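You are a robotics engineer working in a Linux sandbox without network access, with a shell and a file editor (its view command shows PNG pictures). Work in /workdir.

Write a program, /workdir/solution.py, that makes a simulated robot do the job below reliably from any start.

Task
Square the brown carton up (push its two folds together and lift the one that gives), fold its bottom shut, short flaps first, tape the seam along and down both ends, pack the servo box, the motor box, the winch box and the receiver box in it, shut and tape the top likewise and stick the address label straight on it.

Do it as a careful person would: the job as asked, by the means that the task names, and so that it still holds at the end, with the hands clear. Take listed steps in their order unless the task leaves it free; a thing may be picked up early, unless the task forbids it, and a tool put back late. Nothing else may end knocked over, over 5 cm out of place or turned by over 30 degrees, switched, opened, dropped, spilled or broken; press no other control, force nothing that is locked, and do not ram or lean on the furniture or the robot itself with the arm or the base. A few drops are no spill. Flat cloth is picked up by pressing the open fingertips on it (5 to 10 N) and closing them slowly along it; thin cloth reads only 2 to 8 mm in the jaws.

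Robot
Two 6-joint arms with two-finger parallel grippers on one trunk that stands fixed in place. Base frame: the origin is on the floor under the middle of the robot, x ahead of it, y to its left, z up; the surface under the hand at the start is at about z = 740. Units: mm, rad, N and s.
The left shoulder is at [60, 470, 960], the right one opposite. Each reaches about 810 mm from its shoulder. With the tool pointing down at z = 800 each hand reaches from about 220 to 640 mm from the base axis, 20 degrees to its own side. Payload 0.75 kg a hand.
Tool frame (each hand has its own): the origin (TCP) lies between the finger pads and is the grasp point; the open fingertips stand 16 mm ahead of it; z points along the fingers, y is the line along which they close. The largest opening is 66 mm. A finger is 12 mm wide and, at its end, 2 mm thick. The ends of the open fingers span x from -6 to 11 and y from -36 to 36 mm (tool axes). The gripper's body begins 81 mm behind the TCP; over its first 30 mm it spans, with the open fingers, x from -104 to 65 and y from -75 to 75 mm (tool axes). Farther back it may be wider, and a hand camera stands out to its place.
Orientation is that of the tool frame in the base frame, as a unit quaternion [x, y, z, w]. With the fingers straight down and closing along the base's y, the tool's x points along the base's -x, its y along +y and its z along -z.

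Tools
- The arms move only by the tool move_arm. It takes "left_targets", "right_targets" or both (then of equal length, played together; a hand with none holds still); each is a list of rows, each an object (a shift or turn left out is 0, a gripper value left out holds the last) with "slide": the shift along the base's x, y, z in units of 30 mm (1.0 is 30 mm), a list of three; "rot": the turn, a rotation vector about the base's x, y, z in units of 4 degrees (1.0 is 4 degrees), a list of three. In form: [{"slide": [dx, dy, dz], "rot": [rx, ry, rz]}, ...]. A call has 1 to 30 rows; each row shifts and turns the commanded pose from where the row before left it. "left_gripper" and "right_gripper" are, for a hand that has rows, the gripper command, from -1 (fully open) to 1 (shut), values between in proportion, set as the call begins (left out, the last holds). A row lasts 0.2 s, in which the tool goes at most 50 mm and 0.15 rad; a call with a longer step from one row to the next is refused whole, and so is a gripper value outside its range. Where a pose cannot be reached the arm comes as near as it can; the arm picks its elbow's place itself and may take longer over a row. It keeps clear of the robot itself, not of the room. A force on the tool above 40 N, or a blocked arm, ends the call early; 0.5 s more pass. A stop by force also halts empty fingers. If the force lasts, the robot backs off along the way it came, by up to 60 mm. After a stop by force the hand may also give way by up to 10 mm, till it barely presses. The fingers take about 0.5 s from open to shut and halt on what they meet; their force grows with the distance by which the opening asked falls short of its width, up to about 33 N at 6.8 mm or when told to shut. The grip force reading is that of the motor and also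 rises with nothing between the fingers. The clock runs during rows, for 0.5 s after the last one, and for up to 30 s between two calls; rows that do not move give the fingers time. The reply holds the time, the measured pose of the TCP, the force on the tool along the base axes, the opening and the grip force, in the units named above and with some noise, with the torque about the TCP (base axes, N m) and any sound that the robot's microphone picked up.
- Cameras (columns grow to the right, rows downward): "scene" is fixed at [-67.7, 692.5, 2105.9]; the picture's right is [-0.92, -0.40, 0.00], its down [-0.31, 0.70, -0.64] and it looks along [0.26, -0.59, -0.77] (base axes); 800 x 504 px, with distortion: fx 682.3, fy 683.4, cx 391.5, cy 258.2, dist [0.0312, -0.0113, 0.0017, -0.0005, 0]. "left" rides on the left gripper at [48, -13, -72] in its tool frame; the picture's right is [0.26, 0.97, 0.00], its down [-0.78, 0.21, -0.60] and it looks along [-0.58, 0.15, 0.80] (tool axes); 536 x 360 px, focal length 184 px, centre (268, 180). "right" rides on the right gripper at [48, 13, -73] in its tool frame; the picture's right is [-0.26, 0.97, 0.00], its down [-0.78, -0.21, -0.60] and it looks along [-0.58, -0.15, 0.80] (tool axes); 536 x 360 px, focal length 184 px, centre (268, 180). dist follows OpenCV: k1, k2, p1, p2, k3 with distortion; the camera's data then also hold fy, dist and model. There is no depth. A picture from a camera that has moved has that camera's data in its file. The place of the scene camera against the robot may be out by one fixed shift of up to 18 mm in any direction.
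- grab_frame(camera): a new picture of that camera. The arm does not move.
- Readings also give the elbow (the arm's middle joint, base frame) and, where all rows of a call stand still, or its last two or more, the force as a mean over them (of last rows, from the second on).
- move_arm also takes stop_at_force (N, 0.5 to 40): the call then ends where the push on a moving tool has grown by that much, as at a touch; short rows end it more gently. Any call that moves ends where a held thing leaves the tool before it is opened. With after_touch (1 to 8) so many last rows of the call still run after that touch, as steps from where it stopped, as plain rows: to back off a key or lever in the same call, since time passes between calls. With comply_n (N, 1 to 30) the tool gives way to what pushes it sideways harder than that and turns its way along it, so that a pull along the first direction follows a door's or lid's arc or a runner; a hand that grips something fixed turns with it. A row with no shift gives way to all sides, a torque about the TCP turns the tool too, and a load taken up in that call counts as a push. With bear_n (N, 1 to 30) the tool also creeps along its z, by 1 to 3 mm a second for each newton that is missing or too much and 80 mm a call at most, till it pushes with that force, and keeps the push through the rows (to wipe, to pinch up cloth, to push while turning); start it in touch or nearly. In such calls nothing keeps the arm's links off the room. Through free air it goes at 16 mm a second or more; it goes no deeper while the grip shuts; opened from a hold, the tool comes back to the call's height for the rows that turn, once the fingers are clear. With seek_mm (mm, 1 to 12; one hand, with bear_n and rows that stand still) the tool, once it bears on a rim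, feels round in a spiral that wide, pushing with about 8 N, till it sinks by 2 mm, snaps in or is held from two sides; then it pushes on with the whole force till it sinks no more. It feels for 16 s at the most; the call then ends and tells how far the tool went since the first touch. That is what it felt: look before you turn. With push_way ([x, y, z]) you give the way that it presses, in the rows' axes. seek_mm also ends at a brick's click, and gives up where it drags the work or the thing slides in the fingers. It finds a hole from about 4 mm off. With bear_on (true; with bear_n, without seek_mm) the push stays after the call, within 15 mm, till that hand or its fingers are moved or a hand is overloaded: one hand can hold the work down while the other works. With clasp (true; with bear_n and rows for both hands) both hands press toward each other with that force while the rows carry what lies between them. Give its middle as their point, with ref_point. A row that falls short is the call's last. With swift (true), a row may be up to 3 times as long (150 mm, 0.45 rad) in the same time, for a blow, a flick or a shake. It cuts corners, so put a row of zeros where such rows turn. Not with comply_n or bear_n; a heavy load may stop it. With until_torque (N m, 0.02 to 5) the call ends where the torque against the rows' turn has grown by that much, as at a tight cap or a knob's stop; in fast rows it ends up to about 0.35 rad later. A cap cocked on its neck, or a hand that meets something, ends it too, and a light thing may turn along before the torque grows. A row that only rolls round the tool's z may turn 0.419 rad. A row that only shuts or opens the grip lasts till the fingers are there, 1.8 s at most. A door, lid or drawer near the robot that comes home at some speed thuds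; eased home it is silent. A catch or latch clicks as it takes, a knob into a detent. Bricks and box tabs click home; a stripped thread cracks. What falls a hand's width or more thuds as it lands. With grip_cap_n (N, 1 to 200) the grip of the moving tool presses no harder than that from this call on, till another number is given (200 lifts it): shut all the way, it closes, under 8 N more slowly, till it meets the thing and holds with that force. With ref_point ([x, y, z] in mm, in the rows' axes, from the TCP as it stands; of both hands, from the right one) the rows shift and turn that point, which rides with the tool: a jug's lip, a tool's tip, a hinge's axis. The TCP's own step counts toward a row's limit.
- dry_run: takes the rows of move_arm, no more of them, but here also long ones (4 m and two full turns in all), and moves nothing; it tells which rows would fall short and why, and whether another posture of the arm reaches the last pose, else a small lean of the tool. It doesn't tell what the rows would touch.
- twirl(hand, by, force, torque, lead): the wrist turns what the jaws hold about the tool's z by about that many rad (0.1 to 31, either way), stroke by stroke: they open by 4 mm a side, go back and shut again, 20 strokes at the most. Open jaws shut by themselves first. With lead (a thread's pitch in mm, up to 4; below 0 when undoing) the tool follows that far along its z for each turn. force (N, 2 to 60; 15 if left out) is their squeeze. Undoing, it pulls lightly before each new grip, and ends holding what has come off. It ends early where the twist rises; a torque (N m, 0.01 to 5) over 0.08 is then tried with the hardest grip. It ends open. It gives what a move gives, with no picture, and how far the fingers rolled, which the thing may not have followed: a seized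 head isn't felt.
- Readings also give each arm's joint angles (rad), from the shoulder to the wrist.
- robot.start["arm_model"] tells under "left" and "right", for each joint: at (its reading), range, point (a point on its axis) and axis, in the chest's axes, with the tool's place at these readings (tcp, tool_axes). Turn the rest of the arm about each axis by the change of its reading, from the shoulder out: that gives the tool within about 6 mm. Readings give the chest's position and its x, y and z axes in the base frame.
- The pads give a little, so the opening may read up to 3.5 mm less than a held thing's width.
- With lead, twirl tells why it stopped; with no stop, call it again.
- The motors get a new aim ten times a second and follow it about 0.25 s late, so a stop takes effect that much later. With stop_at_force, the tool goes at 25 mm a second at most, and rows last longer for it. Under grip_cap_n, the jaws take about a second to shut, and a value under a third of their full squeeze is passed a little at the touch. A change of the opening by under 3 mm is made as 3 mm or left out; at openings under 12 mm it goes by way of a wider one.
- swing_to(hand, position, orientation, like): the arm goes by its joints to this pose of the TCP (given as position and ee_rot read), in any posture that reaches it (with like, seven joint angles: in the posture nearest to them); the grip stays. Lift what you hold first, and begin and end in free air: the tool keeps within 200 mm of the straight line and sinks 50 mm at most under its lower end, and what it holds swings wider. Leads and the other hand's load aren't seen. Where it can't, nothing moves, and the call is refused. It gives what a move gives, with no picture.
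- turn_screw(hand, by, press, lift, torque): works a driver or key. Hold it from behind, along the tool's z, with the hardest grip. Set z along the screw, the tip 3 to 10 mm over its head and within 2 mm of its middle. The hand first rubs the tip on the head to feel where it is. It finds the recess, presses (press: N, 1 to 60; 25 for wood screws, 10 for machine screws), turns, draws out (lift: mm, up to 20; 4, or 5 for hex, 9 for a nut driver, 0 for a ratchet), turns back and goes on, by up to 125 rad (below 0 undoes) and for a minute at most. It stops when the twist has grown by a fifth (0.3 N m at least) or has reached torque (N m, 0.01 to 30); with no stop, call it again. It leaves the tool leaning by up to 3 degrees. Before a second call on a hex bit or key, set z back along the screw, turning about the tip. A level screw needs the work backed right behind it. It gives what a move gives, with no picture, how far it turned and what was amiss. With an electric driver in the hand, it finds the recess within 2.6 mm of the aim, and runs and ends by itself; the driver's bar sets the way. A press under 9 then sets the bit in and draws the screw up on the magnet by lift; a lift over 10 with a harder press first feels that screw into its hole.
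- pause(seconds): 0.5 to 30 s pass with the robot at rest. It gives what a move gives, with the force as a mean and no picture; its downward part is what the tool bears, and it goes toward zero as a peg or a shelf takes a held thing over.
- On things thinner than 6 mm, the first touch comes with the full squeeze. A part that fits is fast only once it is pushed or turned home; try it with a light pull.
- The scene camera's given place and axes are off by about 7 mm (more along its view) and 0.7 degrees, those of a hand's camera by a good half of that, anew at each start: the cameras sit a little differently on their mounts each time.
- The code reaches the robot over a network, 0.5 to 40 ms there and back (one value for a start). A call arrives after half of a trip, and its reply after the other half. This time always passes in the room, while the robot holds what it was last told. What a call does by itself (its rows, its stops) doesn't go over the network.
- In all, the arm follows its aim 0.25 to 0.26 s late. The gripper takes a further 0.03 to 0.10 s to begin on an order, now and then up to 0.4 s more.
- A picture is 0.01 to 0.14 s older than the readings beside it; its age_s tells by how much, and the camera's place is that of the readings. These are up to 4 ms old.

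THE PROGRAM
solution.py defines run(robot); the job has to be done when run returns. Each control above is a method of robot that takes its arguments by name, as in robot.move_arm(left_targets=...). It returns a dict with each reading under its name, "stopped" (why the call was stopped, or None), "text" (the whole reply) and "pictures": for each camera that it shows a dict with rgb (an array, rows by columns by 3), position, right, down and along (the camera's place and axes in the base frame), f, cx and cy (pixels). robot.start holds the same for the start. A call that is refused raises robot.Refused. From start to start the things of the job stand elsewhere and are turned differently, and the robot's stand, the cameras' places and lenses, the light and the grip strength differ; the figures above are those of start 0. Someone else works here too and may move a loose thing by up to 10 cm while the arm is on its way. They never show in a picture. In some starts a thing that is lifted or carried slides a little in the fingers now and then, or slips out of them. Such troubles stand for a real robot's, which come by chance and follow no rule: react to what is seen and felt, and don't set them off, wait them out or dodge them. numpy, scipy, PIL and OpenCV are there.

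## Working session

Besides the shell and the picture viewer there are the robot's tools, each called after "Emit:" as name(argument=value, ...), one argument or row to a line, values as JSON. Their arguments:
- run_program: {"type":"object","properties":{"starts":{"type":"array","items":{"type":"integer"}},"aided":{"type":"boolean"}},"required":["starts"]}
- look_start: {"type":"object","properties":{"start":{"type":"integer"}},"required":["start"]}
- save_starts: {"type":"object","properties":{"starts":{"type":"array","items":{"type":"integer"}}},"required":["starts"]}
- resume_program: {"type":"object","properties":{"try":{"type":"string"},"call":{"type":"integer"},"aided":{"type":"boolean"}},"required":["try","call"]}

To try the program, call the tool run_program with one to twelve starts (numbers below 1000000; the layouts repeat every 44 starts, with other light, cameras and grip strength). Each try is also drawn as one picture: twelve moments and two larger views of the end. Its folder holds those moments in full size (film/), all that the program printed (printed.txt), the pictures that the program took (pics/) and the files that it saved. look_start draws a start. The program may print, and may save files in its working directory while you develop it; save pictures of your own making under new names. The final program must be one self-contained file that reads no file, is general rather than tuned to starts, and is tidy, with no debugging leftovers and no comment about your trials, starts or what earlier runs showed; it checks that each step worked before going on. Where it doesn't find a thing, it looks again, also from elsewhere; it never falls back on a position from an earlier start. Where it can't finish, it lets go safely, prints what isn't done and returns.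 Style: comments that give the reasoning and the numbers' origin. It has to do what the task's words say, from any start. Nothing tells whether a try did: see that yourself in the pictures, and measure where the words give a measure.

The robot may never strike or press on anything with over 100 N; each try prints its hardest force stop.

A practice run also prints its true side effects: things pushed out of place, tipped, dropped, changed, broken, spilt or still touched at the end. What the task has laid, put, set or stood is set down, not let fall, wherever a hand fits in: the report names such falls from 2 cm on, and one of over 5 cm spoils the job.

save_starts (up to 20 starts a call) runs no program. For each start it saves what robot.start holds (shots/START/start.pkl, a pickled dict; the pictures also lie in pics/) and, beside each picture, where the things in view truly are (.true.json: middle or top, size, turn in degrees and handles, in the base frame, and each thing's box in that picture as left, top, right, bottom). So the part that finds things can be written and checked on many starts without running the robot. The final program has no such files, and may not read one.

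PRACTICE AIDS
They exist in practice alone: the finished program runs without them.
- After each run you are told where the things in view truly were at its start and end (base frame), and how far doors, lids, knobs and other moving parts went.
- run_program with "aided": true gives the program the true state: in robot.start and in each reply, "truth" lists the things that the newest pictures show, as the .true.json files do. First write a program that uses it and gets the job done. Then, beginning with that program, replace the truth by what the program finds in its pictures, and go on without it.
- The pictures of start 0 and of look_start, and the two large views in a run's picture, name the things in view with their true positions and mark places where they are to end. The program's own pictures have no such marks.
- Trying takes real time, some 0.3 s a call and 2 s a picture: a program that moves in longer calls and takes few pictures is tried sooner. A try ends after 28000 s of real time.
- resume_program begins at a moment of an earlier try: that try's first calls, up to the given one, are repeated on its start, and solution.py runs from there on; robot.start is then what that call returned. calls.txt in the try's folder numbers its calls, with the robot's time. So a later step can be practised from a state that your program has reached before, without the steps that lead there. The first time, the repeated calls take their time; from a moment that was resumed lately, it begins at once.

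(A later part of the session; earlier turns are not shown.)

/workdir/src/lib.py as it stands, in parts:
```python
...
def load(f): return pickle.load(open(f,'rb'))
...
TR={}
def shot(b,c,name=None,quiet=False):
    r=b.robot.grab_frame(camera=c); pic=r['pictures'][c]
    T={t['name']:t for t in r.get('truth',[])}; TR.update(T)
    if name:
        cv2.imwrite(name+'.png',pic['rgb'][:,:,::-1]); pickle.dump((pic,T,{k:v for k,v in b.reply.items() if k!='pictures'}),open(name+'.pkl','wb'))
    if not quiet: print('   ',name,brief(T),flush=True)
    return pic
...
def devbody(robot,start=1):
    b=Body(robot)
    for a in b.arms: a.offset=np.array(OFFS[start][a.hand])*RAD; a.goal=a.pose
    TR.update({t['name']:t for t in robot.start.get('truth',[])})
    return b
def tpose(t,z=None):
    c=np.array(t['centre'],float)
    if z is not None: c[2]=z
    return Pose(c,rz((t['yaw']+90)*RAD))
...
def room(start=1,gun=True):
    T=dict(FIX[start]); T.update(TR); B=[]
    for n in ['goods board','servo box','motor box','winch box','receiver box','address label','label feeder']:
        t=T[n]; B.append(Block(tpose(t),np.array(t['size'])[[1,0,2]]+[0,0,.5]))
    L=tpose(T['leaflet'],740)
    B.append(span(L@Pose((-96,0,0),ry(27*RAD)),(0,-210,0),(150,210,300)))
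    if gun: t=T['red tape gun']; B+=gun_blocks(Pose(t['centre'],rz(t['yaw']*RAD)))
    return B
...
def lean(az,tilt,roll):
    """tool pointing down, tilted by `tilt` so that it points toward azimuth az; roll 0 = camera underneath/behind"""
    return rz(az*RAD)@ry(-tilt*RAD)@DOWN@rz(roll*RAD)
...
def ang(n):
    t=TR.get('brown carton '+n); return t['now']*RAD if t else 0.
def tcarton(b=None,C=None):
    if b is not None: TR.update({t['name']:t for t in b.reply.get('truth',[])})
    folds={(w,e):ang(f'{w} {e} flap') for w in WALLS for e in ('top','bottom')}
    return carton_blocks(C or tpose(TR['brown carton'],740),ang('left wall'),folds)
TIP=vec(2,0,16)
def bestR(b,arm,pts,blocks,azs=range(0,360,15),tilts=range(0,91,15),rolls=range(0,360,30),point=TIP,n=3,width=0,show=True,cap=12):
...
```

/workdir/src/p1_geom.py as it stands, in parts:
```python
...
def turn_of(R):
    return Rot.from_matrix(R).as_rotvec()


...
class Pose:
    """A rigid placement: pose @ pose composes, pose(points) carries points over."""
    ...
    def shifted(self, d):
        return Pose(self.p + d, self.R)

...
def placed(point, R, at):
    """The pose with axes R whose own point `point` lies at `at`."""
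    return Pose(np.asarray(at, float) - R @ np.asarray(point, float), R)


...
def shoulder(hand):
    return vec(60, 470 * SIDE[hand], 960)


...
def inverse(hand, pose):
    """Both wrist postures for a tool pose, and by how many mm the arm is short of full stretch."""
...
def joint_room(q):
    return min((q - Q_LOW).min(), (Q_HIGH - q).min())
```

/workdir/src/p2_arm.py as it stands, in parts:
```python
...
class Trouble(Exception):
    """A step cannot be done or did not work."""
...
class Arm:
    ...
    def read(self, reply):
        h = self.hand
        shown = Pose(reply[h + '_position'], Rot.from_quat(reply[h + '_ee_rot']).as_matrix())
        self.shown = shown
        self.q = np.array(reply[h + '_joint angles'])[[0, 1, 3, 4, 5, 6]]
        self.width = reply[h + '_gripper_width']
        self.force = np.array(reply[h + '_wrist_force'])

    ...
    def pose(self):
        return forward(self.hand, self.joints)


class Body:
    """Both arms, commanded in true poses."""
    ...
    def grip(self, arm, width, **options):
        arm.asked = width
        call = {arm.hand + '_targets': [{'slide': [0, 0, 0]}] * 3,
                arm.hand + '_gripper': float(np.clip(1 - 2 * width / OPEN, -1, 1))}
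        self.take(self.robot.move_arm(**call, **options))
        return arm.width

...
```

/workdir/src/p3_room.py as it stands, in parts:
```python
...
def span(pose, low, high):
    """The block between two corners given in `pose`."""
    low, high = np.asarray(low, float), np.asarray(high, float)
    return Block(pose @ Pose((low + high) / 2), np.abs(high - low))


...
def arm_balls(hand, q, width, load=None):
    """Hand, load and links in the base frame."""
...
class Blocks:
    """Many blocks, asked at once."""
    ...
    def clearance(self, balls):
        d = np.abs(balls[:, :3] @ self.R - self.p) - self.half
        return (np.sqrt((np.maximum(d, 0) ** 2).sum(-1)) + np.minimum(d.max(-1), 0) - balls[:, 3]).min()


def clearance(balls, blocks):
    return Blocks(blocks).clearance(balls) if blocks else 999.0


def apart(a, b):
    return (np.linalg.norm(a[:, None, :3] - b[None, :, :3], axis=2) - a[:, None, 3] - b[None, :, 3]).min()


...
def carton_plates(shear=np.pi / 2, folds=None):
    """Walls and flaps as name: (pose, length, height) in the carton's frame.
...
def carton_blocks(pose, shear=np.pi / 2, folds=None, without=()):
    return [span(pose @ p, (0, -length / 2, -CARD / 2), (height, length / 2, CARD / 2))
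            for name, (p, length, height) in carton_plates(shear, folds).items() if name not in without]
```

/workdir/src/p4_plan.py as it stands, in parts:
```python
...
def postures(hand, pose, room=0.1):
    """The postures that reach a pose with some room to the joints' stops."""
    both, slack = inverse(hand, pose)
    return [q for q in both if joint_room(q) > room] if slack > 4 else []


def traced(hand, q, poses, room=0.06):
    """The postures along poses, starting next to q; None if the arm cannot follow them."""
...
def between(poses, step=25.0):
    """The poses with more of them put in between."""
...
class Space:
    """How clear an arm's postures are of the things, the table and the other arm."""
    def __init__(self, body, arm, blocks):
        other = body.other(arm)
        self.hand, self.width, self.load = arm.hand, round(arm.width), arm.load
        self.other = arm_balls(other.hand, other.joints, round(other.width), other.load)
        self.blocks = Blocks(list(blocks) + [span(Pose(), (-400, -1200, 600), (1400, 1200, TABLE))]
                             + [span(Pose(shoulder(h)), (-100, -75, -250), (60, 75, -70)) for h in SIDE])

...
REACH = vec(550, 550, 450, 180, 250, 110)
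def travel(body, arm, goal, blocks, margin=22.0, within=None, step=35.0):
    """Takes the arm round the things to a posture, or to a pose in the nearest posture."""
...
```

Emit:
resume_program(
  try="011_start1",
  call=27,
  aided=true,
)

```text
start 1: the program ran to its end; ended at 134 s after 11 calls; force stops 1, the hardest at 40 N; side effects: post carton is still touched; post receiver is still touched; picture: runs/019_start1/film.png
truly, at the start (base frame, mm): brown carton middle [395.0, -148.0, 742.0], turned -90.0 degrees; servo box middle [289.0, 159.0, 765.0], turned -96.0 degrees; brown carton inside top [350.0, -148.0, 828.0], turned -90.0 degrees; motor box middle [279.0, 59.0, 769.0], turned -96.0 degrees; winch box middle [382.0, 149.0, 767.0], turned -96.0 degrees; receiver box middle [372.0, 50.0, 761.0], turned -96.0 degrees; address label middle [519.0, 82.0, 815.0], turned -90.0 degrees; goods board middle [331.0, 104.0, 744.0], turned -96.0 degrees; brown carton back wall middle [395.0, -318.0, 752.0], turned to 178.0 degrees (shut 90.0, open 0.0); brown carton back bottom flap middle [301.0, -318.0, 752.0], turned to 0.0 degrees (shut 90.0, open 0.0); brown carton left wall middle [395.0, -113.0, 749.0], turned to 2.0 degrees (shut 90.0, open 0.0); brown carton front bottom flap middle [301.0, -148.0, 742.0], turned to 0.0 degrees (shut 90.0, open 0.0); brown carton left bottom flap middle [305.0, -113.0, 749.0], turned to 0.0 degrees (shut 90.0, open 0.0); brown carton right wall middle [395.0, -353.0, 745.0], turned to 2.0 degrees (shut 90.0, open 0.0); brown carton right bottom flap middle [305.0, -353.0, 745.0], turned to -0.0 degrees (shut 90.0, open 0.0); brown carton back top flap middle [489.0, -318.0, 752.0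], turned to 0.0 degrees (shut 90.0, open 0.0)
truly, at the end (base frame, mm): brown carton middle [396.0, -137.0, 742.0], turned -91.0 degrees; servo box middle [289.0, 161.0, 765.0], turned -94.0 degrees; brown carton inside top [352.0, -136.0, 828.0], turned -91.0 degrees; motor box middle [282.0, 61.0, 769.0], turned -94.0 degrees; winch box middle [382.0, 155.0, 767.0], turned -94.0 degrees; receiver box middle [373.0, 56.0, 761.0], turned -95.0 degrees; address label middle [519.0, 82.0, 815.0], turned -90.0 degrees; brown carton left wall middle [397.0, -87.0, 792.0], turned to 33.2 degrees (shut 90.0, open 0.0); brown carton left top flap middle [487.0, -88.0, 792.0], turned to 0.0 degrees (shut 90.0, open 0.0); brown carton back wall middle [394.0, -279.0, 839.0], turned to 146.8 degrees (shut 90.0, open 0.0); brown carton right wall middle [393.0, -329.0, 789.0], turned to 33.2 degrees (shut 90.0, open 0.0); goods board middle [332.0, 108.0, 744.0], turned -94.0 degrees; brown carton left bottom flap middle [307.0, -85.0, 792.0], turned to 0.0 degrees (shut 90.0, open 0.0); brown carton front top flap middle [490.0, -138.0, 742.0], turned to 0.5 degrees (shut 90.0, open 0.0); label feeder middle [545.0, 82.0, 777.0], turned -90.0 degrees; brown carton back top flap middle [488.0, -280.0, 839.0], turned to 0.0 degrees (shut 90.0, open 0.0)
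truly, parts that move: brown carton back wall turns from 90 (shut) to 0 (open) degrees: 178 at the start, 91 to 178 on the way, 146.8 at the end; brown carton back bottom flap turns from 90 (shut) to 0 (open) degrees: 0 at the start, 0 to 0 on the way, 0 at the end; brown carton left wall turns from 90 (shut) to 0 (open) degrees: 2 at the start, 2 to 89 on the way, 33.2 at the end; brown carton front bottom flap turns from 90 (shut) to 0 (open) degrees: 0 at the start, 0 to 0 on the way, 0 at the end; brown carton left bottom flap turns from 90 (shut) to 0 (open) degrees: 0 at the start, 0 to 0 on the way, 0 at the end; brown carton right wall turns from 90 (shut) to 0 (open) degrees: 2 at the start, 2 to 89 on the way, 33.2 at the end; brown carton right bottom flap turns from 90 (shut) to 0 (open) degrees: -0 at the start, -0 to -0 on the way, -0 at the end; brown carton back top flap turns from 90 (shut) to 0 (open) degrees: 0 at the start, 0 to 0 on the way, 0 at the end
0 r:err=[0. 0. 0.] F=[-10 -13   5] | carton [396, -138, 743] y-90 t1 | LBF=0 RBF=-0 FTF=0 LTF=0 RTF=0  W [86.4] 
60s r:err=[ 0.8  3.4 -0.6] F=[-1 -6  7] | carton [399, -141, 743] y-91 t0 | LBF=0 RBF=-0 LTF=0 RTF=0  W [89.0] 
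back-135 r:err=[ -4.9   3.6 -10.6] F=[10  4 -2] | carton [396, -135, 742] y-92 t0 | LBF=0 RBF=-0 LTF=0 RTF=0  W [85.2] 
back-150 r:err=[-3.2  0.4 -0.5] F=[10  5 -3] | carton [396, -136, 746] y-91 t2 | LBF=0 RBF=-0 FTF=0 LTF=0 RTF=0  W [76.9] 
back-165 r:err=[-1.  -0.7 -0.8] F=[10  4 -2] | carton [397, -136, 748] y-91 t3 | LBF=0 RBF=-0 FTF=0 LTF=0 RTF=0  W [70.6] 
back-185 r:err=[-2.2  0.9 -1.3] F=[ 6  3 -5] | carton [396, -136, 751] y-91 t5 | LBF=0 RBF=-0 FTF=0 LTF=0 RTF=0  W [62.1] 
back-210 r:err=[-1.7  0.8  0.6] F=[10  3 -3] | carton [396, -136, 742] y-91 t0 | LBF=0 BTF=0 FTF=0 LTF=0 RTF=0  W [33.2] 
back-240 r:err=[-2.3  0.5  0.4] F=[11  3 -2] | carton [396, -136, 742] y-91 t0 | LBF=0 BTF=0 FTF=0 LTF=0  W [33.2] 
 r:err=[-3.4  0.   1. ] F=[ 7  2 -3] | carton [396, -136, 742] y-91 t0 | LBF=0 BTF=0 FTF=0 LTF=0  W [33.2] 
 r:err=[-3.9 -0.   1.6] F=[ 4  0 -2] | carton [396, -137, 742] y-91 t0 | LBF=0 BTF=0 FTF=0 LTF=0  W [33.2] 
 r:err=[-3.6 -0.7  3. ] F=[ 3  2 -2] | carton [396, -137, 742] y-91 t0 | LBF=0 BTF=0 FTF=0 LTF=0  W [33.2]
```

```bash
cd /workdir
cat >> src/lib.py <<'EOF'
def enter(b,arm,poses,blocks,within=2,margin=15):
    """travel to poses[0] in a posture from which all poses can be followed"""
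    c=[(np.abs(q-arm.joints)@REACH-400*min(.5,min(abs(x[4]) for x in tr)),i,q) for i,q in enumerate(postures(arm.hand,poses[0])) for tr in [traced(arm.hand,q,between(poses,15))] if tr]
    if not c: raise Trouble('no posture '+str([(q.round(2)) for q in inverse(arm.hand,poses[0])[0]])+str([round(inverse(arm.hand,p)[1]) for p in poses]))
    travel(b,arm,min(c)[2],blocks,within=within,margin=margin)
def flaps(b,tag='',arms=()):
    T={t['name']:t for t in b.reply.get('truth',[])}; TR.update(T)
    s=' '.join(f"{a.hand[0]}:e={(a.pose.p-a.goal.p).round().astype(int)} F={a.force.round().astype(int)}" for a in arms)
    c=T.get('brown carton'); s+=f" C{[int(x) for x in c['centre']]} y{c['yaw']:.0f} t{c['tilt']} " if c else ' '
    w=[t['now'] if n.endswith(('left wall','right wall')) else 180-t['now'] for n,t in T.items() if n.endswith('wall')]
    s+=f"W={w[0]:.0f} " if w else ''
    s+=' '.join(''.join(w[0] for w in n.split()[2:4]).upper()+f"={t['now']:.0f}" for n,t in sorted(T.items()) if n.endswith('flap') and abs(t['now'])>=1.5)
    print(tag,s,(b.reply['stopped'] or '')[:50],flush=True)
def seeall(b):
    shot(b,'scene',None,True)
EOF
cat > solution.py <<'EOF'
import sys; sys.path.insert(0,'/workdir/src')
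from lib import *
def run(robot):
    b=devbody(robot); L,Rt=b.left,b.right
    TR.update(load('/workdir/runs/011_start1/a0.pkl')[1]) if 0 else None
    shot(b,'scene',None,True); RM=room()
    P=L.pose; b.go(L,P.shifted([0,6,8]),P.shifted([0,8,40]),P.shifted([0,20,150]),step=12); flaps(b,'left out')
    C=tpose(TR['brown carton'],740)
    pts=[C([-150,55,25]),C([-122,55,5])]
    R,q=bestR(b,L,pts,RM+tcarton(),tilts=(45,55,65),azs=range(-60,1,15))
    travel(b,L,q,RM+tcarton(),within=2)
    b.go(L,placed(TIP,R,C([-122,55,8])),within=2,step=10)
    b.go(L,placed(TIP,R,C([-122,55,-8])),step=5,press=[L]); flaps(b,'pin',[L])
    def fp(th,f,s,w,az,out=0,tilt=85):
        th*=RAD; f*=RAD
        u=vec(0,-np.cos(th),np.sin(th)); n=vec(0,np.sin(th),np.cos(th)); m=-n*np.cos(f)-X*np.sin(f)
        p=vec(0,-118,2)+w*u-(47+s*np.cos(f))*X+s*np.sin(f)*n+(4+out)*m
        return placed(TIP,C.R@lean(az,tilt,0),C(p))
    path=[fp(33,0,30,135,45,15),fp(33,0,30,135,45),fp(50,10,30,135,45),fp(70,20,30,130,45),fp(90,35,30,125,45),fp(92,60,35,120,35),fp(92,80,40,110,25),fp(90,100,45,100,15),fp(90,120,45,95,5),fp(90,140,45,95,0)]
    enter(b,Rt,path,RM+tcarton())
    for i,P in enumerate(path[1:]):
        b.go(Rt,P,step=6,press=[Rt]); flaps(b,i,[Rt])
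    shot(b,'scene','a0',True); shot(b,'left','a1',True)
    b.go(Rt,Rt.pose.shifted(C.R@vec(-120,0,0)),step=10); flaps(b,'out',[Rt])
    shot(b,'right','a2',True); flaps(b)
EOF
```

```text
(no output)
```

Emit:
resume_program(
  try="019_start1",
  call=35,
  aided=true,
)

```text
start 1: the program crashed; ended at 118 s after 14 calls; force stops 0; side effects: none; picture: runs/020_start1/film.png
truly, at the start (base frame, mm): brown carton middle [395.0, -148.0, 742.0], turned -90.0 degrees; servo box middle [289.0, 159.0, 765.0], turned -96.0 degrees; brown carton inside top [350.0, -148.0, 828.0], turned -90.0 degrees; motor box middle [279.0, 59.0, 769.0], turned -96.0 degrees; winch box middle [382.0, 149.0, 767.0], turned -96.0 degrees; receiver box middle [372.0, 50.0, 761.0], turned -96.0 degrees; address label middle [519.0, 82.0, 815.0], turned -90.0 degrees; goods board middle [331.0, 104.0, 744.0], turned -96.0 degrees; brown carton back wall middle [395.0, -318.0, 752.0], turned to 178.0 degrees (shut 90.0, open 0.0); brown carton back bottom flap middle [301.0, -318.0, 752.0], turned to 0.0 degrees (shut 90.0, open 0.0); brown carton left wall middle [395.0, -113.0, 749.0], turned to 2.0 degrees (shut 90.0, open 0.0); brown carton front bottom flap middle [301.0, -148.0, 742.0], turned to 0.0 degrees (shut 90.0, open 0.0); brown carton left bottom flap middle [305.0, -113.0, 749.0], turned to 0.0 degrees (shut 90.0, open 0.0); brown carton right wall middle [395.0, -353.0, 745.0], turned to 2.0 degrees (shut 90.0, open 0.0); brown carton right bottom flap middle [305.0, -353.0, 745.0], turned to -0.0 degrees (shut 90.0, open 0.0); brown carton back top flap middle [489.0, -318.0, 752.0], turned to 0.0 degrees (shut 90.0, open 0.0)
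truly, at the end (base frame, mm): servo box middle [288.0, 161.0, 765.0], turned -94.0 degrees; brown carton inside top [352.0, -136.0, 828.0], turned -91.0 degrees; motor box middle [282.0, 62.0, 769.0], turned -94.0 degrees; winch box middle [382.0, 155.0, 767.0], turned -94.0 degrees; receiver box middle [371.0, 58.0, 761.0], turned -95.0 degrees; address label middle [519.0, 82.0, 815.0], turned -90.0 degrees; brown carton left bottom flap middle [307.0, -85.0, 792.0], turned to 0.0 degrees (shut 90.0, open 0.0); brown carton front bottom flap middle [303.0, -135.0, 742.0], turned to 0.2 degrees (shut 90.0, open 0.0); brown carton back wall middle [394.0, -279.0, 839.0], turned to 146.8 degrees (shut 90.0, open 0.0); brown carton right wall middle [393.0, -329.0, 789.0], turned to 33.2 degrees (shut 90.0, open 0.0); brown carton back top flap middle [488.0, -280.0, 839.0], turned to 0.0 degrees (shut 90.0, open 0.0); brown carton right top flap middle [483.0, -330.0, 789.0], turned to 0.0 degrees (shut 90.0, open 0.0); brown carton left wall middle [397.0, -86.0, 792.0], turned to 33.2 degrees (shut 90.0, open 0.0); brown carton back bottom flap middle [300.0, -277.0, 839.0], turned to 0.0 degrees (shut 90.0, open 0.0); brown carton right bottom flap middle [303.0, -327.0, 789.0], turned to -0.0 degrees (shut 90.0, open 0.0); red tape gun middle [467.0, -516.0, 769.0], turned 4.0 degrees
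truly, parts that move: brown carton back wall turns from 90 (shut) to 0 (open) degrees: 178 at the start, 91 to 178 on the way, 146.8 at the end; brown carton back bottom flap turns from 90 (shut) to 0 (open) degrees: 0 at the start, 0 to 0 on the way, 0 at the end; brown carton left wall turns from 90 (shut) to 0 (open) degrees: 2 at the start, 2 to 89 on the way, 33.2 at the end; brown carton front bottom flap turns from 90 (shut) to 0 (open) degrees: 0 at the start, 0 to 0.2 on the way, 0.2 at the end; brown carton left bottom flap turns from 90 (shut) to 0 (open) degrees: 0 at the start, 0 to 0 on the way, 0 at the end; brown carton right wall turns from 90 (shut) to 0 (open) degrees: 2 at the start, 2 to 89 on the way, 33.2 at the end; brown carton right bottom flap turns from 90 (shut) to 0 (open) degrees: -0 at the start, -0 to -0 on the way, -0 at the end; brown carton back top flap turns from 90 (shut) to 0 (open) degrees: 0 at the start, 0 to 0 on the way, 0 at the end
left out  W=33  
left [(6, (0, 55, 330)), (5, (0, 55, 0)), (6, (0, 55, 330))]
pin l:e=[-28  -8  97] F=[-2  1  8] W=33  
Traceback (most recent call last):
  File "solution.py", line 20, in run
    enter(b,Rt,path,RM+tcarton())
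    ~~~~~^^^^^^^^^^^^^^^^^^^^^^^^
  File "/workdir/src/lib.py", line 136, in enter
    if not c: raise Trouble('no posture '+str([(q.round(2)) for q in inverse(arm.hand,poses[0])[0]])+str([round(inverse(arm.hand,p)[1]) for p in poses]))
              ^^^^^^^^^^^^^^^^^^^^^^^^^^^^^^^^^^^^^^^^^^^^^^^^^^^^^^^^^^^^^^^^^^^^^^^^^^^^^^^^^^^^^^^^^^^^^^^^^^^^^^^^^^^^^^^^^^^^^^^^^^^^^^^^^^^^^^^^^^^
lib.Trouble: no posture [array([-0.5,  1. ,  2.7,  1.9,  1.7,  2.6]), array([-0.5,  1. ,  2.7, -1.3, -1.7, -0.6])][425, 437, 468, 477, 454, 431, 396, 360, 327, 315]
```

View /workdir/runs/020_start1/film.png

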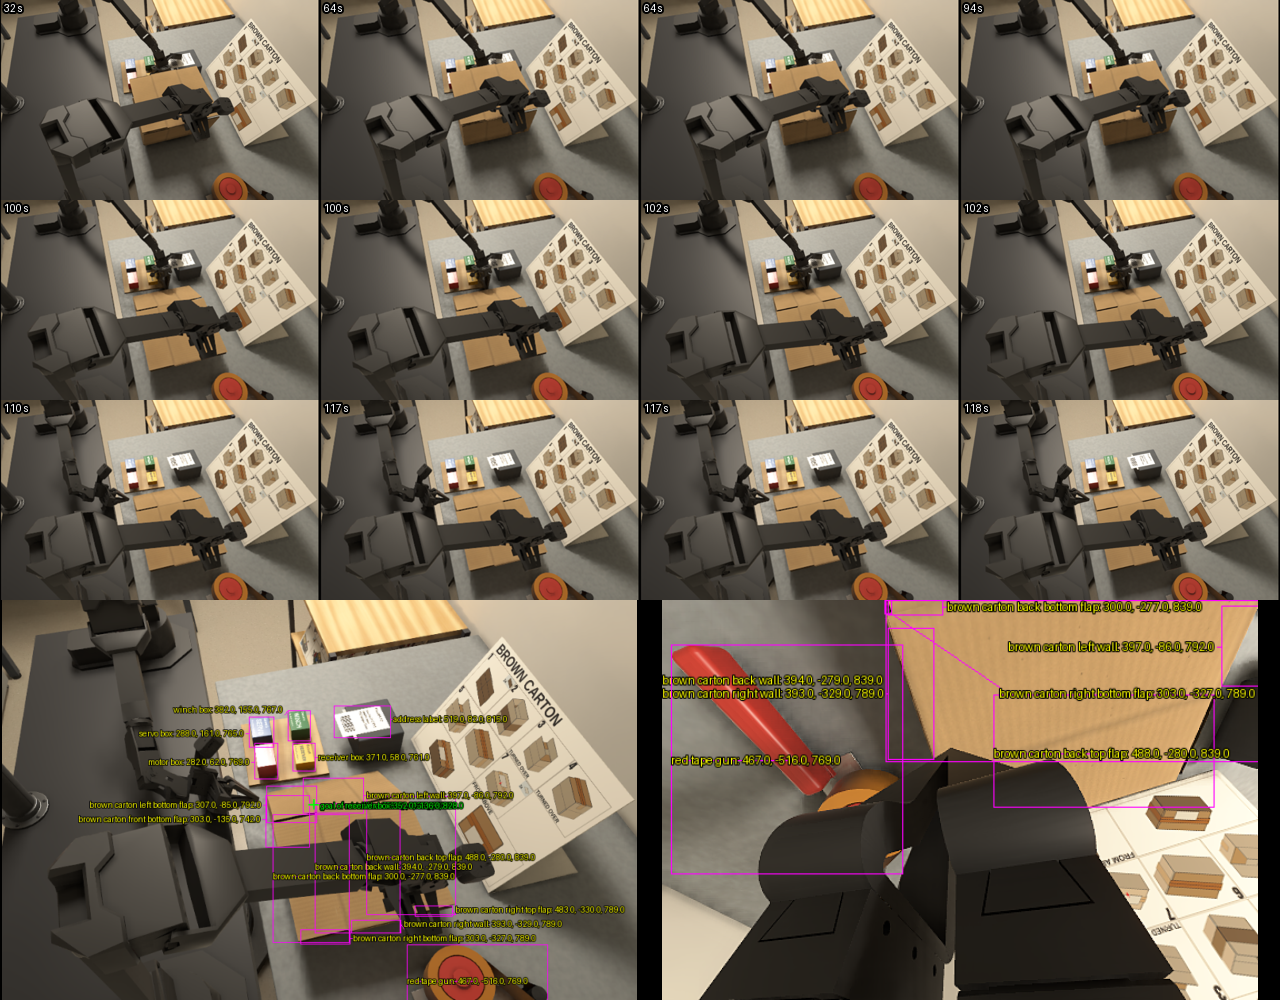

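```bash
cd /workdir; tail -16 runs/020_start1/calls.txt | tr '\n' ';'
```

```text
34 100.3 s move_arm;35 102.0 s move_arm;36 102.1 s grab_frame;37 105.4 s move_arm;38 110.1 s move_arm;39 110.9 s move_arm;40 111.6 s move_arm;41 112.3 s move_arm;42 113.0 s move_arm;43 113.7 s move_arm;44 114.5 s move_arm;45 115.2 s move_arm;46 115.9 s move_arm;47 116.6 s move_arm;48 117.3 s move_arm;49 118.0 s move_arm;
```

```bash
cd /workdir; cat > solution.py <<'EOF'
import sys; sys.path.insert(0,'/workdir/src')
from lib import *
def run(robot):
    b=Body(robot); L,Rt=b.left,b.right
    def dry(arm,poses):
        rows=[]; at=arm.shown
        for P in poses:
            rows.append({'slide':((P.p-at.p)/30).tolist(),'rot':(turn_of(P.R@at.R.T)/(4*RAD)).tolist()}); at=P
        return robot.dry_run(**{arm.hand+'_targets':rows})
    r=dry(Rt,[Pose([100,-200,950],DOWN)]+[Pose([100,-200,z],DOWN) for z in range(900,780,-10)])
    print({k:v for k,v in r.items() if k not in('pictures','truth')}.keys()); print(r['text'][:1500])
    r=dry(Rt,[Pose([300,-200,950],DOWN)]+[Pose([x,-200,790],DOWN) for x in range(300,120,-10)])
    print(r['text'][:700])
    R=lean(0,90,0)
    r=dry(Rt,[Pose([450,-200,950],R)]+[Pose([x,-200,800],R) for x in range(480,300,-10)])
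    print(r['text'][:700])
    r=dry(Rt,[Pose([330,-200,1000],R)]+[Pose([330,-200,z],R) for z in range(960,800,-10)])
    print(r['text'][:700])
EOF
```

```text
(no output)
```

Emit:
run_program(
  starts=[1],
  aided=true,
)

```text
start 1: the program ran to its end; ended at 0 s after 4 calls; force stops 0; side effects: none; picture: runs/021_start1/film.png
truly, at the start (base frame, mm): brown carton middle [395.0, -148.0, 742.0], turned -90.0 degrees; servo box middle [289.0, 159.0, 765.0], turned -96.0 degrees; brown carton inside top [350.0, -148.0, 828.0], turned -90.0 degrees; motor box middle [279.0, 59.0, 769.0], turned -96.0 degrees; winch box middle [382.0, 149.0, 767.0], turned -96.0 degrees; receiver box middle [372.0, 50.0, 761.0], turned -96.0 degrees; address label middle [519.0, 82.0, 815.0], turned -90.0 degrees; goods board middle [331.0, 104.0, 744.0], turned -96.0 degrees; brown carton back wall middle [395.0, -318.0, 752.0], turned to 178.0 degrees (shut 90.0, open 0.0); brown carton back bottom flap middle [301.0, -318.0, 752.0], turned to 0.0 degrees (shut 90.0, open 0.0); brown carton left wall middle [395.0, -113.0, 749.0], turned to 2.0 degrees (shut 90.0, open 0.0); brown carton front bottom flap middle [301.0, -148.0, 742.0], turned to 0.0 degrees (shut 90.0, open 0.0); brown carton left bottom flap middle [305.0, -113.0, 749.0], turned to 0.0 degrees (shut 90.0, open 0.0); brown carton right wall middle [395.0, -353.0, 745.0], turned to 2.0 degrees (shut 90.0, open 0.0); brown carton right bottom flap middle [305.0, -353.0, 745.0], turned to -0.0 degrees (shut 90.0, open 0.0); brown carton back top flap middle [489.0, -318.0, 752.0], turned to 0.0 degrees (shut 90.0, open 0.0)
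truly, at the end (base frame, mm): brown carton middle [395.0, -148.0, 742.0], turned -90.0 degrees; servo box middle [289.0, 159.0, 765.0], turned -96.0 degrees; brown carton inside top [350.0, -148.0, 828.0], turned -90.0 degrees; motor box middle [279.0, 59.0, 769.0], turned -96.0 degrees; winch box middle [382.0, 149.0, 767.0], turned -96.0 degrees; receiver box middle [372.0, 50.0, 761.0], turned -96.0 degrees; address label middle [519.0, 82.0, 815.0], turned -90.0 degrees; goods board middle [331.0, 104.0, 744.0], turned -96.0 degrees; brown carton back wall middle [395.0, -318.0, 752.0], turned to 178.0 degrees (shut 90.0, open 0.0); brown carton back bottom flap middle [301.0, -318.0, 752.0], turned to 0.0 degrees (shut 90.0, open 0.0); brown carton left wall middle [395.0, -113.0, 749.0], turned to 2.0 degrees (shut 90.0, open 0.0); brown carton front bottom flap middle [301.0, -148.0, 742.0], turned to 0.0 degrees (shut 90.0, open 0.0); brown carton left bottom flap middle [305.0, -113.0, 749.0], turned to 0.0 degrees (shut 90.0, open 0.0); brown carton right wall middle [395.0, -353.0, 745.0], turned to 2.0 degrees (shut 90.0, open 0.0); brown carton right bottom flap middle [305.0, -353.0, 745.0], turned to -0.0 degrees (shut 90.0, open 0.0); brown carton back top flap middle [489.0, -318.0, 752.0], turned to 0.0 degrees (shut 90.0, open 0.0)
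truly, parts that move: brown carton back wall turns from 90 (shut) to 0 (open) degrees: 178 at the start, 178 to 178 on the way, 178 at the end; brown carton back bottom flap turns from 90 (shut) to 0 (open) degrees: 0 at the start, 0 to 0 on the way, 0 at the end; brown carton left wall turns from 90 (shut) to 0 (open) degrees: 2 at the start, 2 to 2 on the way, 2 at the end; brown carton front bottom flap turns from 90 (shut) to 0 (open) degrees: 0 at the start, 0 to 0 on the way, 0 at the end; brown carton left bottom flap turns from 90 (shut) to 0 (open) degrees: 0 at the start, 0 to 0 on the way, 0 at the end; brown carton right wall turns from 90 (shut) to 0 (open) degrees: 2 at the start, 2 to 2 on the way, 2 at the end; brown carton right bottom flap turns from 90 (shut) to 0 (open) degrees: -0 at the start, -0 to -0 on the way, -0 at the end; brown carton back top flap turns from 90 (shut) to 0 (open) degrees: 0 at the start, 0 to 0 on the way, 0 at the end
dict_keys(['stopped', 'text', 'right hand would fall short'])
right hand would fall short: row 8, 9, 10, 11, 12, 13 (row 8: the arm would meet the robot's body; short by 7.0 mm and 0.0 rad; no clear posture reaches the last pose from here)
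right hand would fall short: row 13, 14, 15, 16, 17, 18, 19 (row 13: the arm would meet the robot's body; short by 10.0 mm and 0.0 rad; no clear posture reaches the last pose from here)
right hand would fall short: row 11, 12, 13, 14, 15, 16, 17, 18, 19 (row 11: the arm would meet the robot's body; short by 10.0 mm and 0.0 rad; no clear posture reaches the last pose from here; it does with the tool turned by [0.0, 0.367, -0.367] rad about the base axes)
right hand would fall short: row 12, 13, 14, 15, 16, 17 (row 12: the arm would meet the robot's body; short by 8.0 mm and 0.0 rad; no clear posture reaches the last pose from here; it does with the tool turned by [0.0, 0.262, 0.0] rad about the base axes)
```

```bash
cd /workdir
python3 - <<'EOF'
s=open('src/p4_plan.py').read()
s=s.replace('''                             + [span(Pose(shoulder(h)), (-100, -75, -250), (60, 75, -70)) for h in SIDE])''','''                             + [span(Pose(), (-400, -700, 600), (175, 700, 820))]
                             + [span(Pose(shoulder(h)), (-100, -75, -250), (60, 75, -70)) for h in SIDE])''')
open('src/p4_plan.py','w').write(s)
EOF
cat >> src/lib.py <<'EOF'
def tstate(b,look=True):
    """true carton pose, shear, folds from the newest truth"""
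    if look:
        T={}
        for c in ('scene','right','left'):
            T.update({t['name']:t for t in b.robot.grab_frame(camera=c).get('truth',[])})
            if sum(n.endswith('flap') for n in T)>=7: break
    else: T={t['name']:t for t in b.reply['truth']}
    TR.update(T)
    return tfit(T)
def tfit(T):
    from scipy.optimize import least_squares
    W={n.split()[2]:t for n,t in T.items() if n.endswith('wall')}
    th=[t['now'] if w!='back' else 180-t['now'] for w,t in W.items()]
    th=(th[0] if th else TR['brown carton left wall']['now'])*RAD
    folds={(w,e):ang(f'{w} {e} flap') for w in WALLS for e in ('top','bottom')}
    pl=carton_plates(th,folds); A=[];B=[]
    for n,t in T.items():
        k=n.split()[2:]
        if n=='brown carton': key='front'
        elif n.endswith('wall'): key=k[0]
        elif n.endswith('flap'): key=(k[0],k[1])
        else: continue
        p,l,h=pl[key]; A.append(p([h/2,0,0])); B.append(t['centre'])
    A=np.array(A);B=np.array(B,float)
    R=Rot.align_vectors(B-B.mean(0),A-A.mean(0))[0].as_matrix()
    C=Pose(B.mean(0)-R@A.mean(0),R)
    return C,th,folds
def show(tag,st):
    C,th,f=st
    print(tag,'C',C.p.round(),'x',C.R[:,0].round(2).tolist(),'yaw',round(np.arctan2(-C.R[0,1],C.R[1,1])/RAD),'W',round(th/RAD),' '.join(f'{k[0][0]}{k[1][0]}={v/RAD:.0f}' for k,v in f.items() if abs(v)>1.5*RAD),flush=True)
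EOF
cat > solution.py <<'EOF'
import sys; sys.path.insert(0,'/workdir/src')
from lib import *
def run(robot):
    b=devbody(robot); L,Rt=b.left,b.right
    st=tstate(b); show('0',st); RM=room()
    P=L.pose; b.go(L,P.shifted([0,6,8]),P.shifted([0,8,40]),P.shifted([0,60,200]),step=12)
    C,th,f=st
    h=170*np.sin(th)+2
    R0=C.R@lean(0,65,90)
    g=lambda x,dz=0: Pose(C([x,-85,h+dz]),R0)
    b.grip(Rt,40)
    best=None
    for roll in (90,270):
        R0=C.R@lean(0,65,roll)
        R1=ry(90*RAD)@R0
        path=[g(-160,22),g(-110,8),Pose(g(-110).p+[0,0,90],ry(20*RAD)@R0),Pose([400,-250,1010],ry(65*RAD)@R0)]
        try: enter(b,Rt,path,RM+carton_blocks(*st)); break
        except Trouble as e: print(roll,e)
    b.go(Rt,path[1],step=10); print('w',b.grip(Rt,0)); flaps(b,'grip',[Rt])
    b.go(Rt,path[2],step=15); flaps(b,'up',[Rt])
    b.go(Rt,path[3],step=15); st=tstate(b); show('hang',st)
    b.go(Rt,Pose([420,-250,740+245],path[3].R),step=8); st=tstate(b); show('down',st)
    b.grip(Rt,50); b.go(Rt,Rt.pose.shifted([0,0,100])); st=tstate(b); show('free',st)
    shot(b,'scene','a0',True)
EOF
```

```text
(no output)
```

Emit:
resume_program(
  try="019_start1",
  call=35,
  aided=true,
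)

```text
start 1: the program ran to its end; ended at 127 s after 28 calls; force stops 0; side effects: none; picture: runs/022_start1/film.png
truly, at the start (base frame, mm): brown carton middle [395.0, -148.0, 742.0], turned -90.0 degrees; servo box middle [289.0, 159.0, 765.0], turned -96.0 degrees; brown carton inside top [350.0, -148.0, 828.0], turned -90.0 degrees; motor box middle [279.0, 59.0, 769.0], turned -96.0 degrees; winch box middle [382.0, 149.0, 767.0], turned -96.0 degrees; receiver box middle [372.0, 50.0, 761.0], turned -96.0 degrees; address label middle [519.0, 82.0, 815.0], turned -90.0 degrees; goods board middle [331.0, 104.0, 744.0], turned -96.0 degrees; brown carton back wall middle [395.0, -318.0, 752.0], turned to 178.0 degrees (shut 90.0, open 0.0); brown carton back bottom flap middle [301.0, -318.0, 752.0], turned to 0.0 degrees (shut 90.0, open 0.0); brown carton left wall middle [395.0, -113.0, 749.0], turned to 2.0 degrees (shut 90.0, open 0.0); brown carton front bottom flap middle [301.0, -148.0, 742.0], turned to 0.0 degrees (shut 90.0, open 0.0); brown carton left bottom flap middle [305.0, -113.0, 749.0], turned to 0.0 degrees (shut 90.0, open 0.0); brown carton right wall middle [395.0, -353.0, 745.0], turned to 2.0 degrees (shut 90.0, open 0.0); brown carton right bottom flap middle [305.0, -353.0, 745.0], turned to -0.0 degrees (shut 90.0, open 0.0); brown carton back top flap middle [489.0, -318.0, 752.0], turned to 0.0 degrees (shut 90.0, open 0.0)
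truly, at the end (base frame, mm): servo box middle [288.0, 161.0, 765.0], turned -94.0 degrees; brown carton inside top [352.0, -136.0, 828.0], turned -91.0 degrees; motor box middle [282.0, 62.0, 769.0], turned -94.0 degrees; winch box middle [382.0, 155.0, 767.0], turned -94.0 degrees; receiver box middle [371.0, 58.0, 761.0], turned -95.0 degrees; address label middle [519.0, 82.0, 815.0], turned -90.0 degrees; brown carton left wall middle [397.0, -86.0, 792.0], turned to 33.2 degrees (shut 90.0, open 0.0); label feeder middle [545.0, 82.0, 777.0], turned -90.0 degrees; brown carton left top flap middle [487.0, -88.0, 792.0], turned to 0.0 degrees (shut 90.0, open 0.0); goods board middle [332.0, 109.0, 744.0], turned -94.0 degrees; brown carton back wall middle [394.0, -279.0, 839.0], turned to 146.8 degrees (shut 90.0, open 0.0); brown carton left bottom flap middle [307.0, -85.0, 792.0], turned to 0.0 degrees (shut 90.0, open 0.0); brown carton back top flap middle [488.0, -280.0, 839.0], turned to 0.0 degrees (shut 90.0, open 0.0); brown carton back bottom flap middle [300.0, -277.0, 839.0], turned to 0.0 degrees (shut 90.0, open 0.0); brown carton front top flap middle [490.0, -138.0, 742.0], turned to 0.5 degrees (shut 90.0, open 0.0); brown carton right wall middle [393.0, -329.0, 789.0], turned to 33.2 degrees (shut 90.0, open 0.0)
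truly, parts that move: brown carton back wall turns from 90 (shut) to 0 (open) degrees: 178 at the start, 146.8 to 178 on the way, 146.8 at the end; brown carton back bottom flap turns from 90 (shut) to 0 (open) degrees: 0 at the start, 0 to 0 on the way, 0 at the end; brown carton left wall turns from 90 (shut) to 0 (open) degrees: 2 at the start, 2 to 33.2 on the way, 33.2 at the end; brown carton front bottom flap turns from 90 (shut) to 0 (open) degrees: 0 at the start, 0 to 0.2 on the way, 0.2 at the end; brown carton left bottom flap turns from 90 (shut) to 0 (open) degrees: 0 at the start, 0 to 0 on the way, 0 at the end; brown carton right wall turns from 90 (shut) to 0 (open) degrees: 2 at the start, 2 to 33.2 on the way, 33.2 at the end; brown carton right bottom flap turns from 90 (shut) to 0 (open) degrees: -0 at the start, -0 to -0 on the way, -0 at the end; brown carton back top flap turns from 90 (shut) to 0 (open) degrees: 0 at the start, 0 to 0 on the way, 0 at the end
0 C [ 396. -136.  743.] x [1.0, -0.02, -0.0] yaw -1 W 33 
90 no posture [array([ 1.6,  0.3,  2.5, -1.4,  1.2, -2. ]), array([ 1.6,  0.3,  2.5,  1.8, -1.2,  1.2])][351, 347, 317, 128]
w 0.0
grip r:e=[-48  -7  26] F=[-1 -3  4] C[396, -136, 742] y-91 t0 W=33  
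up r:e=[ 0 -2  0] F=[ 0  1 -7] C[396, -136, 742] y-91 t0 W=33  
hang C [ 396. -136.  743.] x [1.0, -0.02, -0.0] yaw -1 W 33 
down C [ 396. -136.  744.] x [1.0, -0.02, -0.0] yaw -1 W 33 
free C [ 396. -136.  743.] x [1.0, -0.02, -0.01] yaw -1 W 33
```

```bash
cd /workdir; python3 - <<'EOF'
s=open('src/p4_plan.py').read()
s+='''

def choose(body, arm, options, blocks, work=(), width=None, enough=15.0, step=30.0):
    """The best of several lists of poses, with the posture to begin it in and its clearance.

    `blocks` must be kept clear of all along; `work` is what the fingers are meant to touch, so only
    the rest of the hand must keep clear of it, and only in the first two poses.
    """
    space = Space(body, arm, blocks)
    work = Blocks(work) if work else None
    width = round(arm.width if width is None else width)
    best = None
    for poses in options:
        for q in postures(arm.hand, poses[0]):
            dense = between(poses, step)
            track = traced(arm.hand, q, dense)
            if not track:
                continue
            # Soft joints track badly at full stretch, next to a stop and with a straight wrist.
            score = -np.abs(q - arm.joints) @ REACH / 700
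            score -= max(0, 35 - min(inverse(arm.hand, p)[1] for p in poses)) / 4
            score -= max(0, 0.3 - min(joint_room(t) for t in track)) * 25
            score -= max(0, 0.4 - min(abs(t[4]) for t in track)) * 50
            room = enough
            for k, t in enumerate(track):
                if best and score + room < best[0]:
                    break
                balls = arm_balls(arm.hand, t, width, arm.load)
                body_balls = balls[balls[:, 3] > 6]
                room = min(room, space.blocks.clearance(body_balls), apart(balls, space.other) - 5)
                if work and k <= len(between(poses[:2], step)) - 1:
                    room = min(room, work.clearance(balls[balls[:, 3] > 11.5]))
            if not best or score + room > best[0]:
                best = score + room, poses, q, room
    if not best:
        raise Trouble('the %s arm has no posture for its next step' % arm.hand)
    return best[1:]
'''
open('src/p4_plan.py','w').write(s)
s=open('src/lib.py').read()
s+='''
def unlean(R,C=None):
    if C is not None: R=C.T@R
    z=R[:,2]; az=np.arctan2(z[1],z[0])/RAD; t=np.arccos(-z[2])/RAD; M=lean(az,t,0).T@R
    return round(az),round(t),round(np.arctan2(M[1,0],M[0,0])/RAD)
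def begin(b,arm,options,blocks,work=(),within=2,margin=15,**k):
    t=time.time(); path,q,room=choose(b,arm,options,blocks,work,**k)
    print('  ',arm.hand,'room',round(room),unlean(path[0].R),f'{time.time()-t:.1f}s',flush=True)
    travel(b,arm,q,list(blocks)+list(work),within=within,margin=margin); return path
'''
open('src/lib.py','w').write(s)
EOF
cat > solution.py <<'EOF'
import sys; sys.path.insert(0,'/workdir/src')
from lib import *
def run(robot):
    b=devbody(robot); L,Rt=b.left,b.right
    st=tstate(b); show('0',st); RM=room()
    P=L.pose; b.go(L,P.shifted([0,6,8]),P.shifted([0,8,40]),P.shifted([0,60,200]),step=12)
    C,th,f=st
    h=170*np.sin(th)
    b.grip(Rt,40)
    opts=[]
    for az in (-30,-15,0,15,30,45):
      for tilt in (55,65,75):
        for roll in (90,270):
          for yaw in (0,-30,30):
            R0=C.R@ry((90-tilt)*RAD)@lean(az,90,roll)
            g=Pose(C([-112,-80,h+6]),R0)
            opts.append([g.shifted(-R0[:,2]*45),g,Pose(g.p+[10,0,90],ry(20*RAD)@R0),Pose([420,-250,1010],rz(yaw*RAD)@ry(tilt*RAD)@R0)])
    path=begin(b,Rt,opts,RM,carton_blocks(*st))
    b.go(Rt,path[1],step=10); print('w',b.grip(Rt,0)); flaps(b,'grip',[Rt])
    b.go(Rt,path[2],step=15); flaps(b,'up',[Rt])
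    b.go(Rt,path[3],step=15); st=tstate(b); show('hang',st)
    b.go(Rt,Pose([420,-250,740+245],path[3].R),step=8); st=tstate(b); show('down',st)
    b.grip(Rt,50); b.go(Rt,Rt.pose.shifted(-Rt.pose.R[:,2]*80)); st=tstate(b); show('free',st)
    shot(b,'scene','a0',True)
EOF
```

```text
(no output)
```

Emit:
resume_program(
  try="019_start1",
  call=35,
  aided=true,
)

```text
start 1: the program ran to its end; ended at 127 s after 25 calls; force stops 0; side effects: none; picture: runs/023_start1/film.png
truly, at the start (base frame, mm): brown carton middle [395.0, -148.0, 742.0], turned -90.0 degrees; servo box middle [289.0, 159.0, 765.0], turned -96.0 degrees; brown carton inside top [350.0, -148.0, 828.0], turned -90.0 degrees; motor box middle [279.0, 59.0, 769.0], turned -96.0 degrees; winch box middle [382.0, 149.0, 767.0], turned -96.0 degrees; receiver box middle [372.0, 50.0, 761.0], turned -96.0 degrees; address label middle [519.0, 82.0, 815.0], turned -90.0 degrees; goods board middle [331.0, 104.0, 744.0], turned -96.0 degrees; brown carton back wall middle [395.0, -318.0, 752.0], turned to 178.0 degrees (shut 90.0, open 0.0); brown carton back bottom flap middle [301.0, -318.0, 752.0], turned to 0.0 degrees (shut 90.0, open 0.0); brown carton left wall middle [395.0, -113.0, 749.0], turned to 2.0 degrees (shut 90.0, open 0.0); brown carton front bottom flap middle [301.0, -148.0, 742.0], turned to 0.0 degrees (shut 90.0, open 0.0); brown carton left bottom flap middle [305.0, -113.0, 749.0], turned to 0.0 degrees (shut 90.0, open 0.0); brown carton right wall middle [395.0, -353.0, 745.0], turned to 2.0 degrees (shut 90.0, open 0.0); brown carton right bottom flap middle [305.0, -353.0, 745.0], turned to -0.0 degrees (shut 90.0, open 0.0); brown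 carton back top flap middle [489.0, -318.0, 752.0], turned to 0.0 degrees (shut 90.0, open 0.0)
truly, at the end (base frame, mm): brown carton middle [338.0, -150.0, 742.0], turned -92.0 degrees; servo box middle [288.0, 161.0, 765.0], turned -94.0 degrees; brown carton inside top [293.0, -149.0, 828.0], turned -92.0 degrees; motor box middle [282.0, 62.0, 769.0], turned -94.0 degrees; winch box middle [382.0, 155.0, 767.0], turned -94.0 degrees; receiver box middle [371.0, 58.0, 761.0], turned -95.0 degrees; address label middle [519.0, 82.0, 815.0], turned -90.0 degrees; label feeder middle [545.0, 82.0, 777.0], turned -90.0 degrees; goods board middle [332.0, 109.0, 744.0], turned -94.0 degrees; brown carton left top flap middle [429.0, -118.0, 757.0], turned to -0.6 degrees (shut 90.0, open 0.0); brown carton left wall middle [339.0, -115.0, 757.0], turned to 7.5 degrees (shut 90.0, open 0.0); brown carton front top flap middle [432.0, -154.0, 742.0], turned to 0.6 degrees (shut 90.0, open 0.0); brown carton left bottom flap middle [250.0, -111.0, 757.0], turned to -0.8 degrees (shut 90.0, open 0.0); brown carton back top flap middle [426.0, -322.0, 768.0], turned to -0.6 degrees (shut 90.0, open 0.0); brown carton back wall middle [332.0, -319.0, 768.0], turned to 172.5 degrees (shut 90.0, open 0.0); brown carton right top flap middle [420.0, -358.0, 753.0], turned to 0.9 degrees (shut 90.0, open 0.0)
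truly, parts that move: brown carton back wall turns from 90 (shut) to 0 (open) degrees: 178 at the start, 146.8 to 178 on the way, 172.5 at the end; brown carton back bottom flap turns from 90 (shut) to 0 (open) degrees: 0 at the start, -15.3 to 0.1 on the way, -1.7 at the end; brown carton left wall turns from 90 (shut) to 0 (open) degrees: 2 at the start, 2 to 33.2 on the way, 7.5 at the end; brown carton front bottom flap turns from 90 (shut) to 0 (open) degrees: 0 at the start, 0 to 0.2 on the way, 0.2 at the end; brown carton left bottom flap turns from 90 (shut) to 0 (open) degrees: 0 at the start, -0.8 to 0 on the way, -0.8 at the end; brown carton right wall turns from 90 (shut) to 0 (open) degrees: 2 at the start, 2 to 33.2 on the way, 18.9 at the end; brown carton right bottom flap turns from 90 (shut) to 0 (open) degrees: -0 at the start, -0 to -0 on the way, -0 at the end; brown carton back top flap turns from 90 (shut) to 0 (open) degrees: 0 at the start, -1.1 to 0 on the way, -0.6 at the end
0 C [ 396. -136.  743.] x [1.0, -0.02, -0.0] yaw -1 W 33 
   right room 9 (-1, 55, -90) 0.4s
w 4.4
grip r:e=[-19   1  10] F=[-1 -6  4] C[395, -116, 768] y-92 t12 W=12 BB=-10 
up r:e=[-1  1  3] F=[ 2  2 -6] C[390, -111, 826] y-92 t40 W=2 BB=-10 LT=-2 
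hang C [ 439. -140.  871.] x [0.3, 0.0, -0.95] yaw 0 W 2 lt=-3 bb=-9
down C [ 432. -139.  867.] x [0.32, -0.0, -0.95] yaw -1 W 2 lt=-5 bb=-15
free C [ 338. -150.  743.] x [1.0, -0.04, -0.01] yaw -2 W 7 bb=-15
```

```bash
cd /workdir; cat > solution.py <<'EOF'
import sys; sys.path.insert(0,'/workdir/src')
from lib import *
def run(robot):
    b=devbody(robot); L,Rt=b.left,b.right
    C=Pose([395,-148,740])
    RR=lean(90,10,90)
    pr=lambda y,z: placed(TIP,RR,C([15,y,z]))
    for th in (85,80,75,70,65,60,55,50,45,40,35):
        b.go(Rt,pr(-120-172*np.cos(th*RAD),170*np.sin(th*RAD)-17),step=4); flaps(b,th,[Rt])
    b.go(Rt,Rt.pose.shifted([0,-20,0]),Rt.pose.shifted([0,-20,100]))
    P=L.pose; b.go(L,P.shifted([0,2,8]),P.shifted([0,8,40]),P.shifted([0,60,200]),step=12)
    st=tstate(b); show('free',st); C,th,f=st
    h=170*np.sin(th)+2; y=-170*np.cos(th)
    RR=lean(90,0,90)
    for d in (8,16,30):
        b.go(Rt,placed(TIP,RR,C([0,y,h+25])),within=2)
        b.go(Rt,placed(TIP,RR,C([0,y-d,h-d])),step=4,press=[Rt]); flaps(b,f'down{d}',[Rt])
        b.go(Rt,placed(TIP,RR,C([0,y,h+10])),step=4); flaps(b,'up')
EOF
```

```text
(no output)
```

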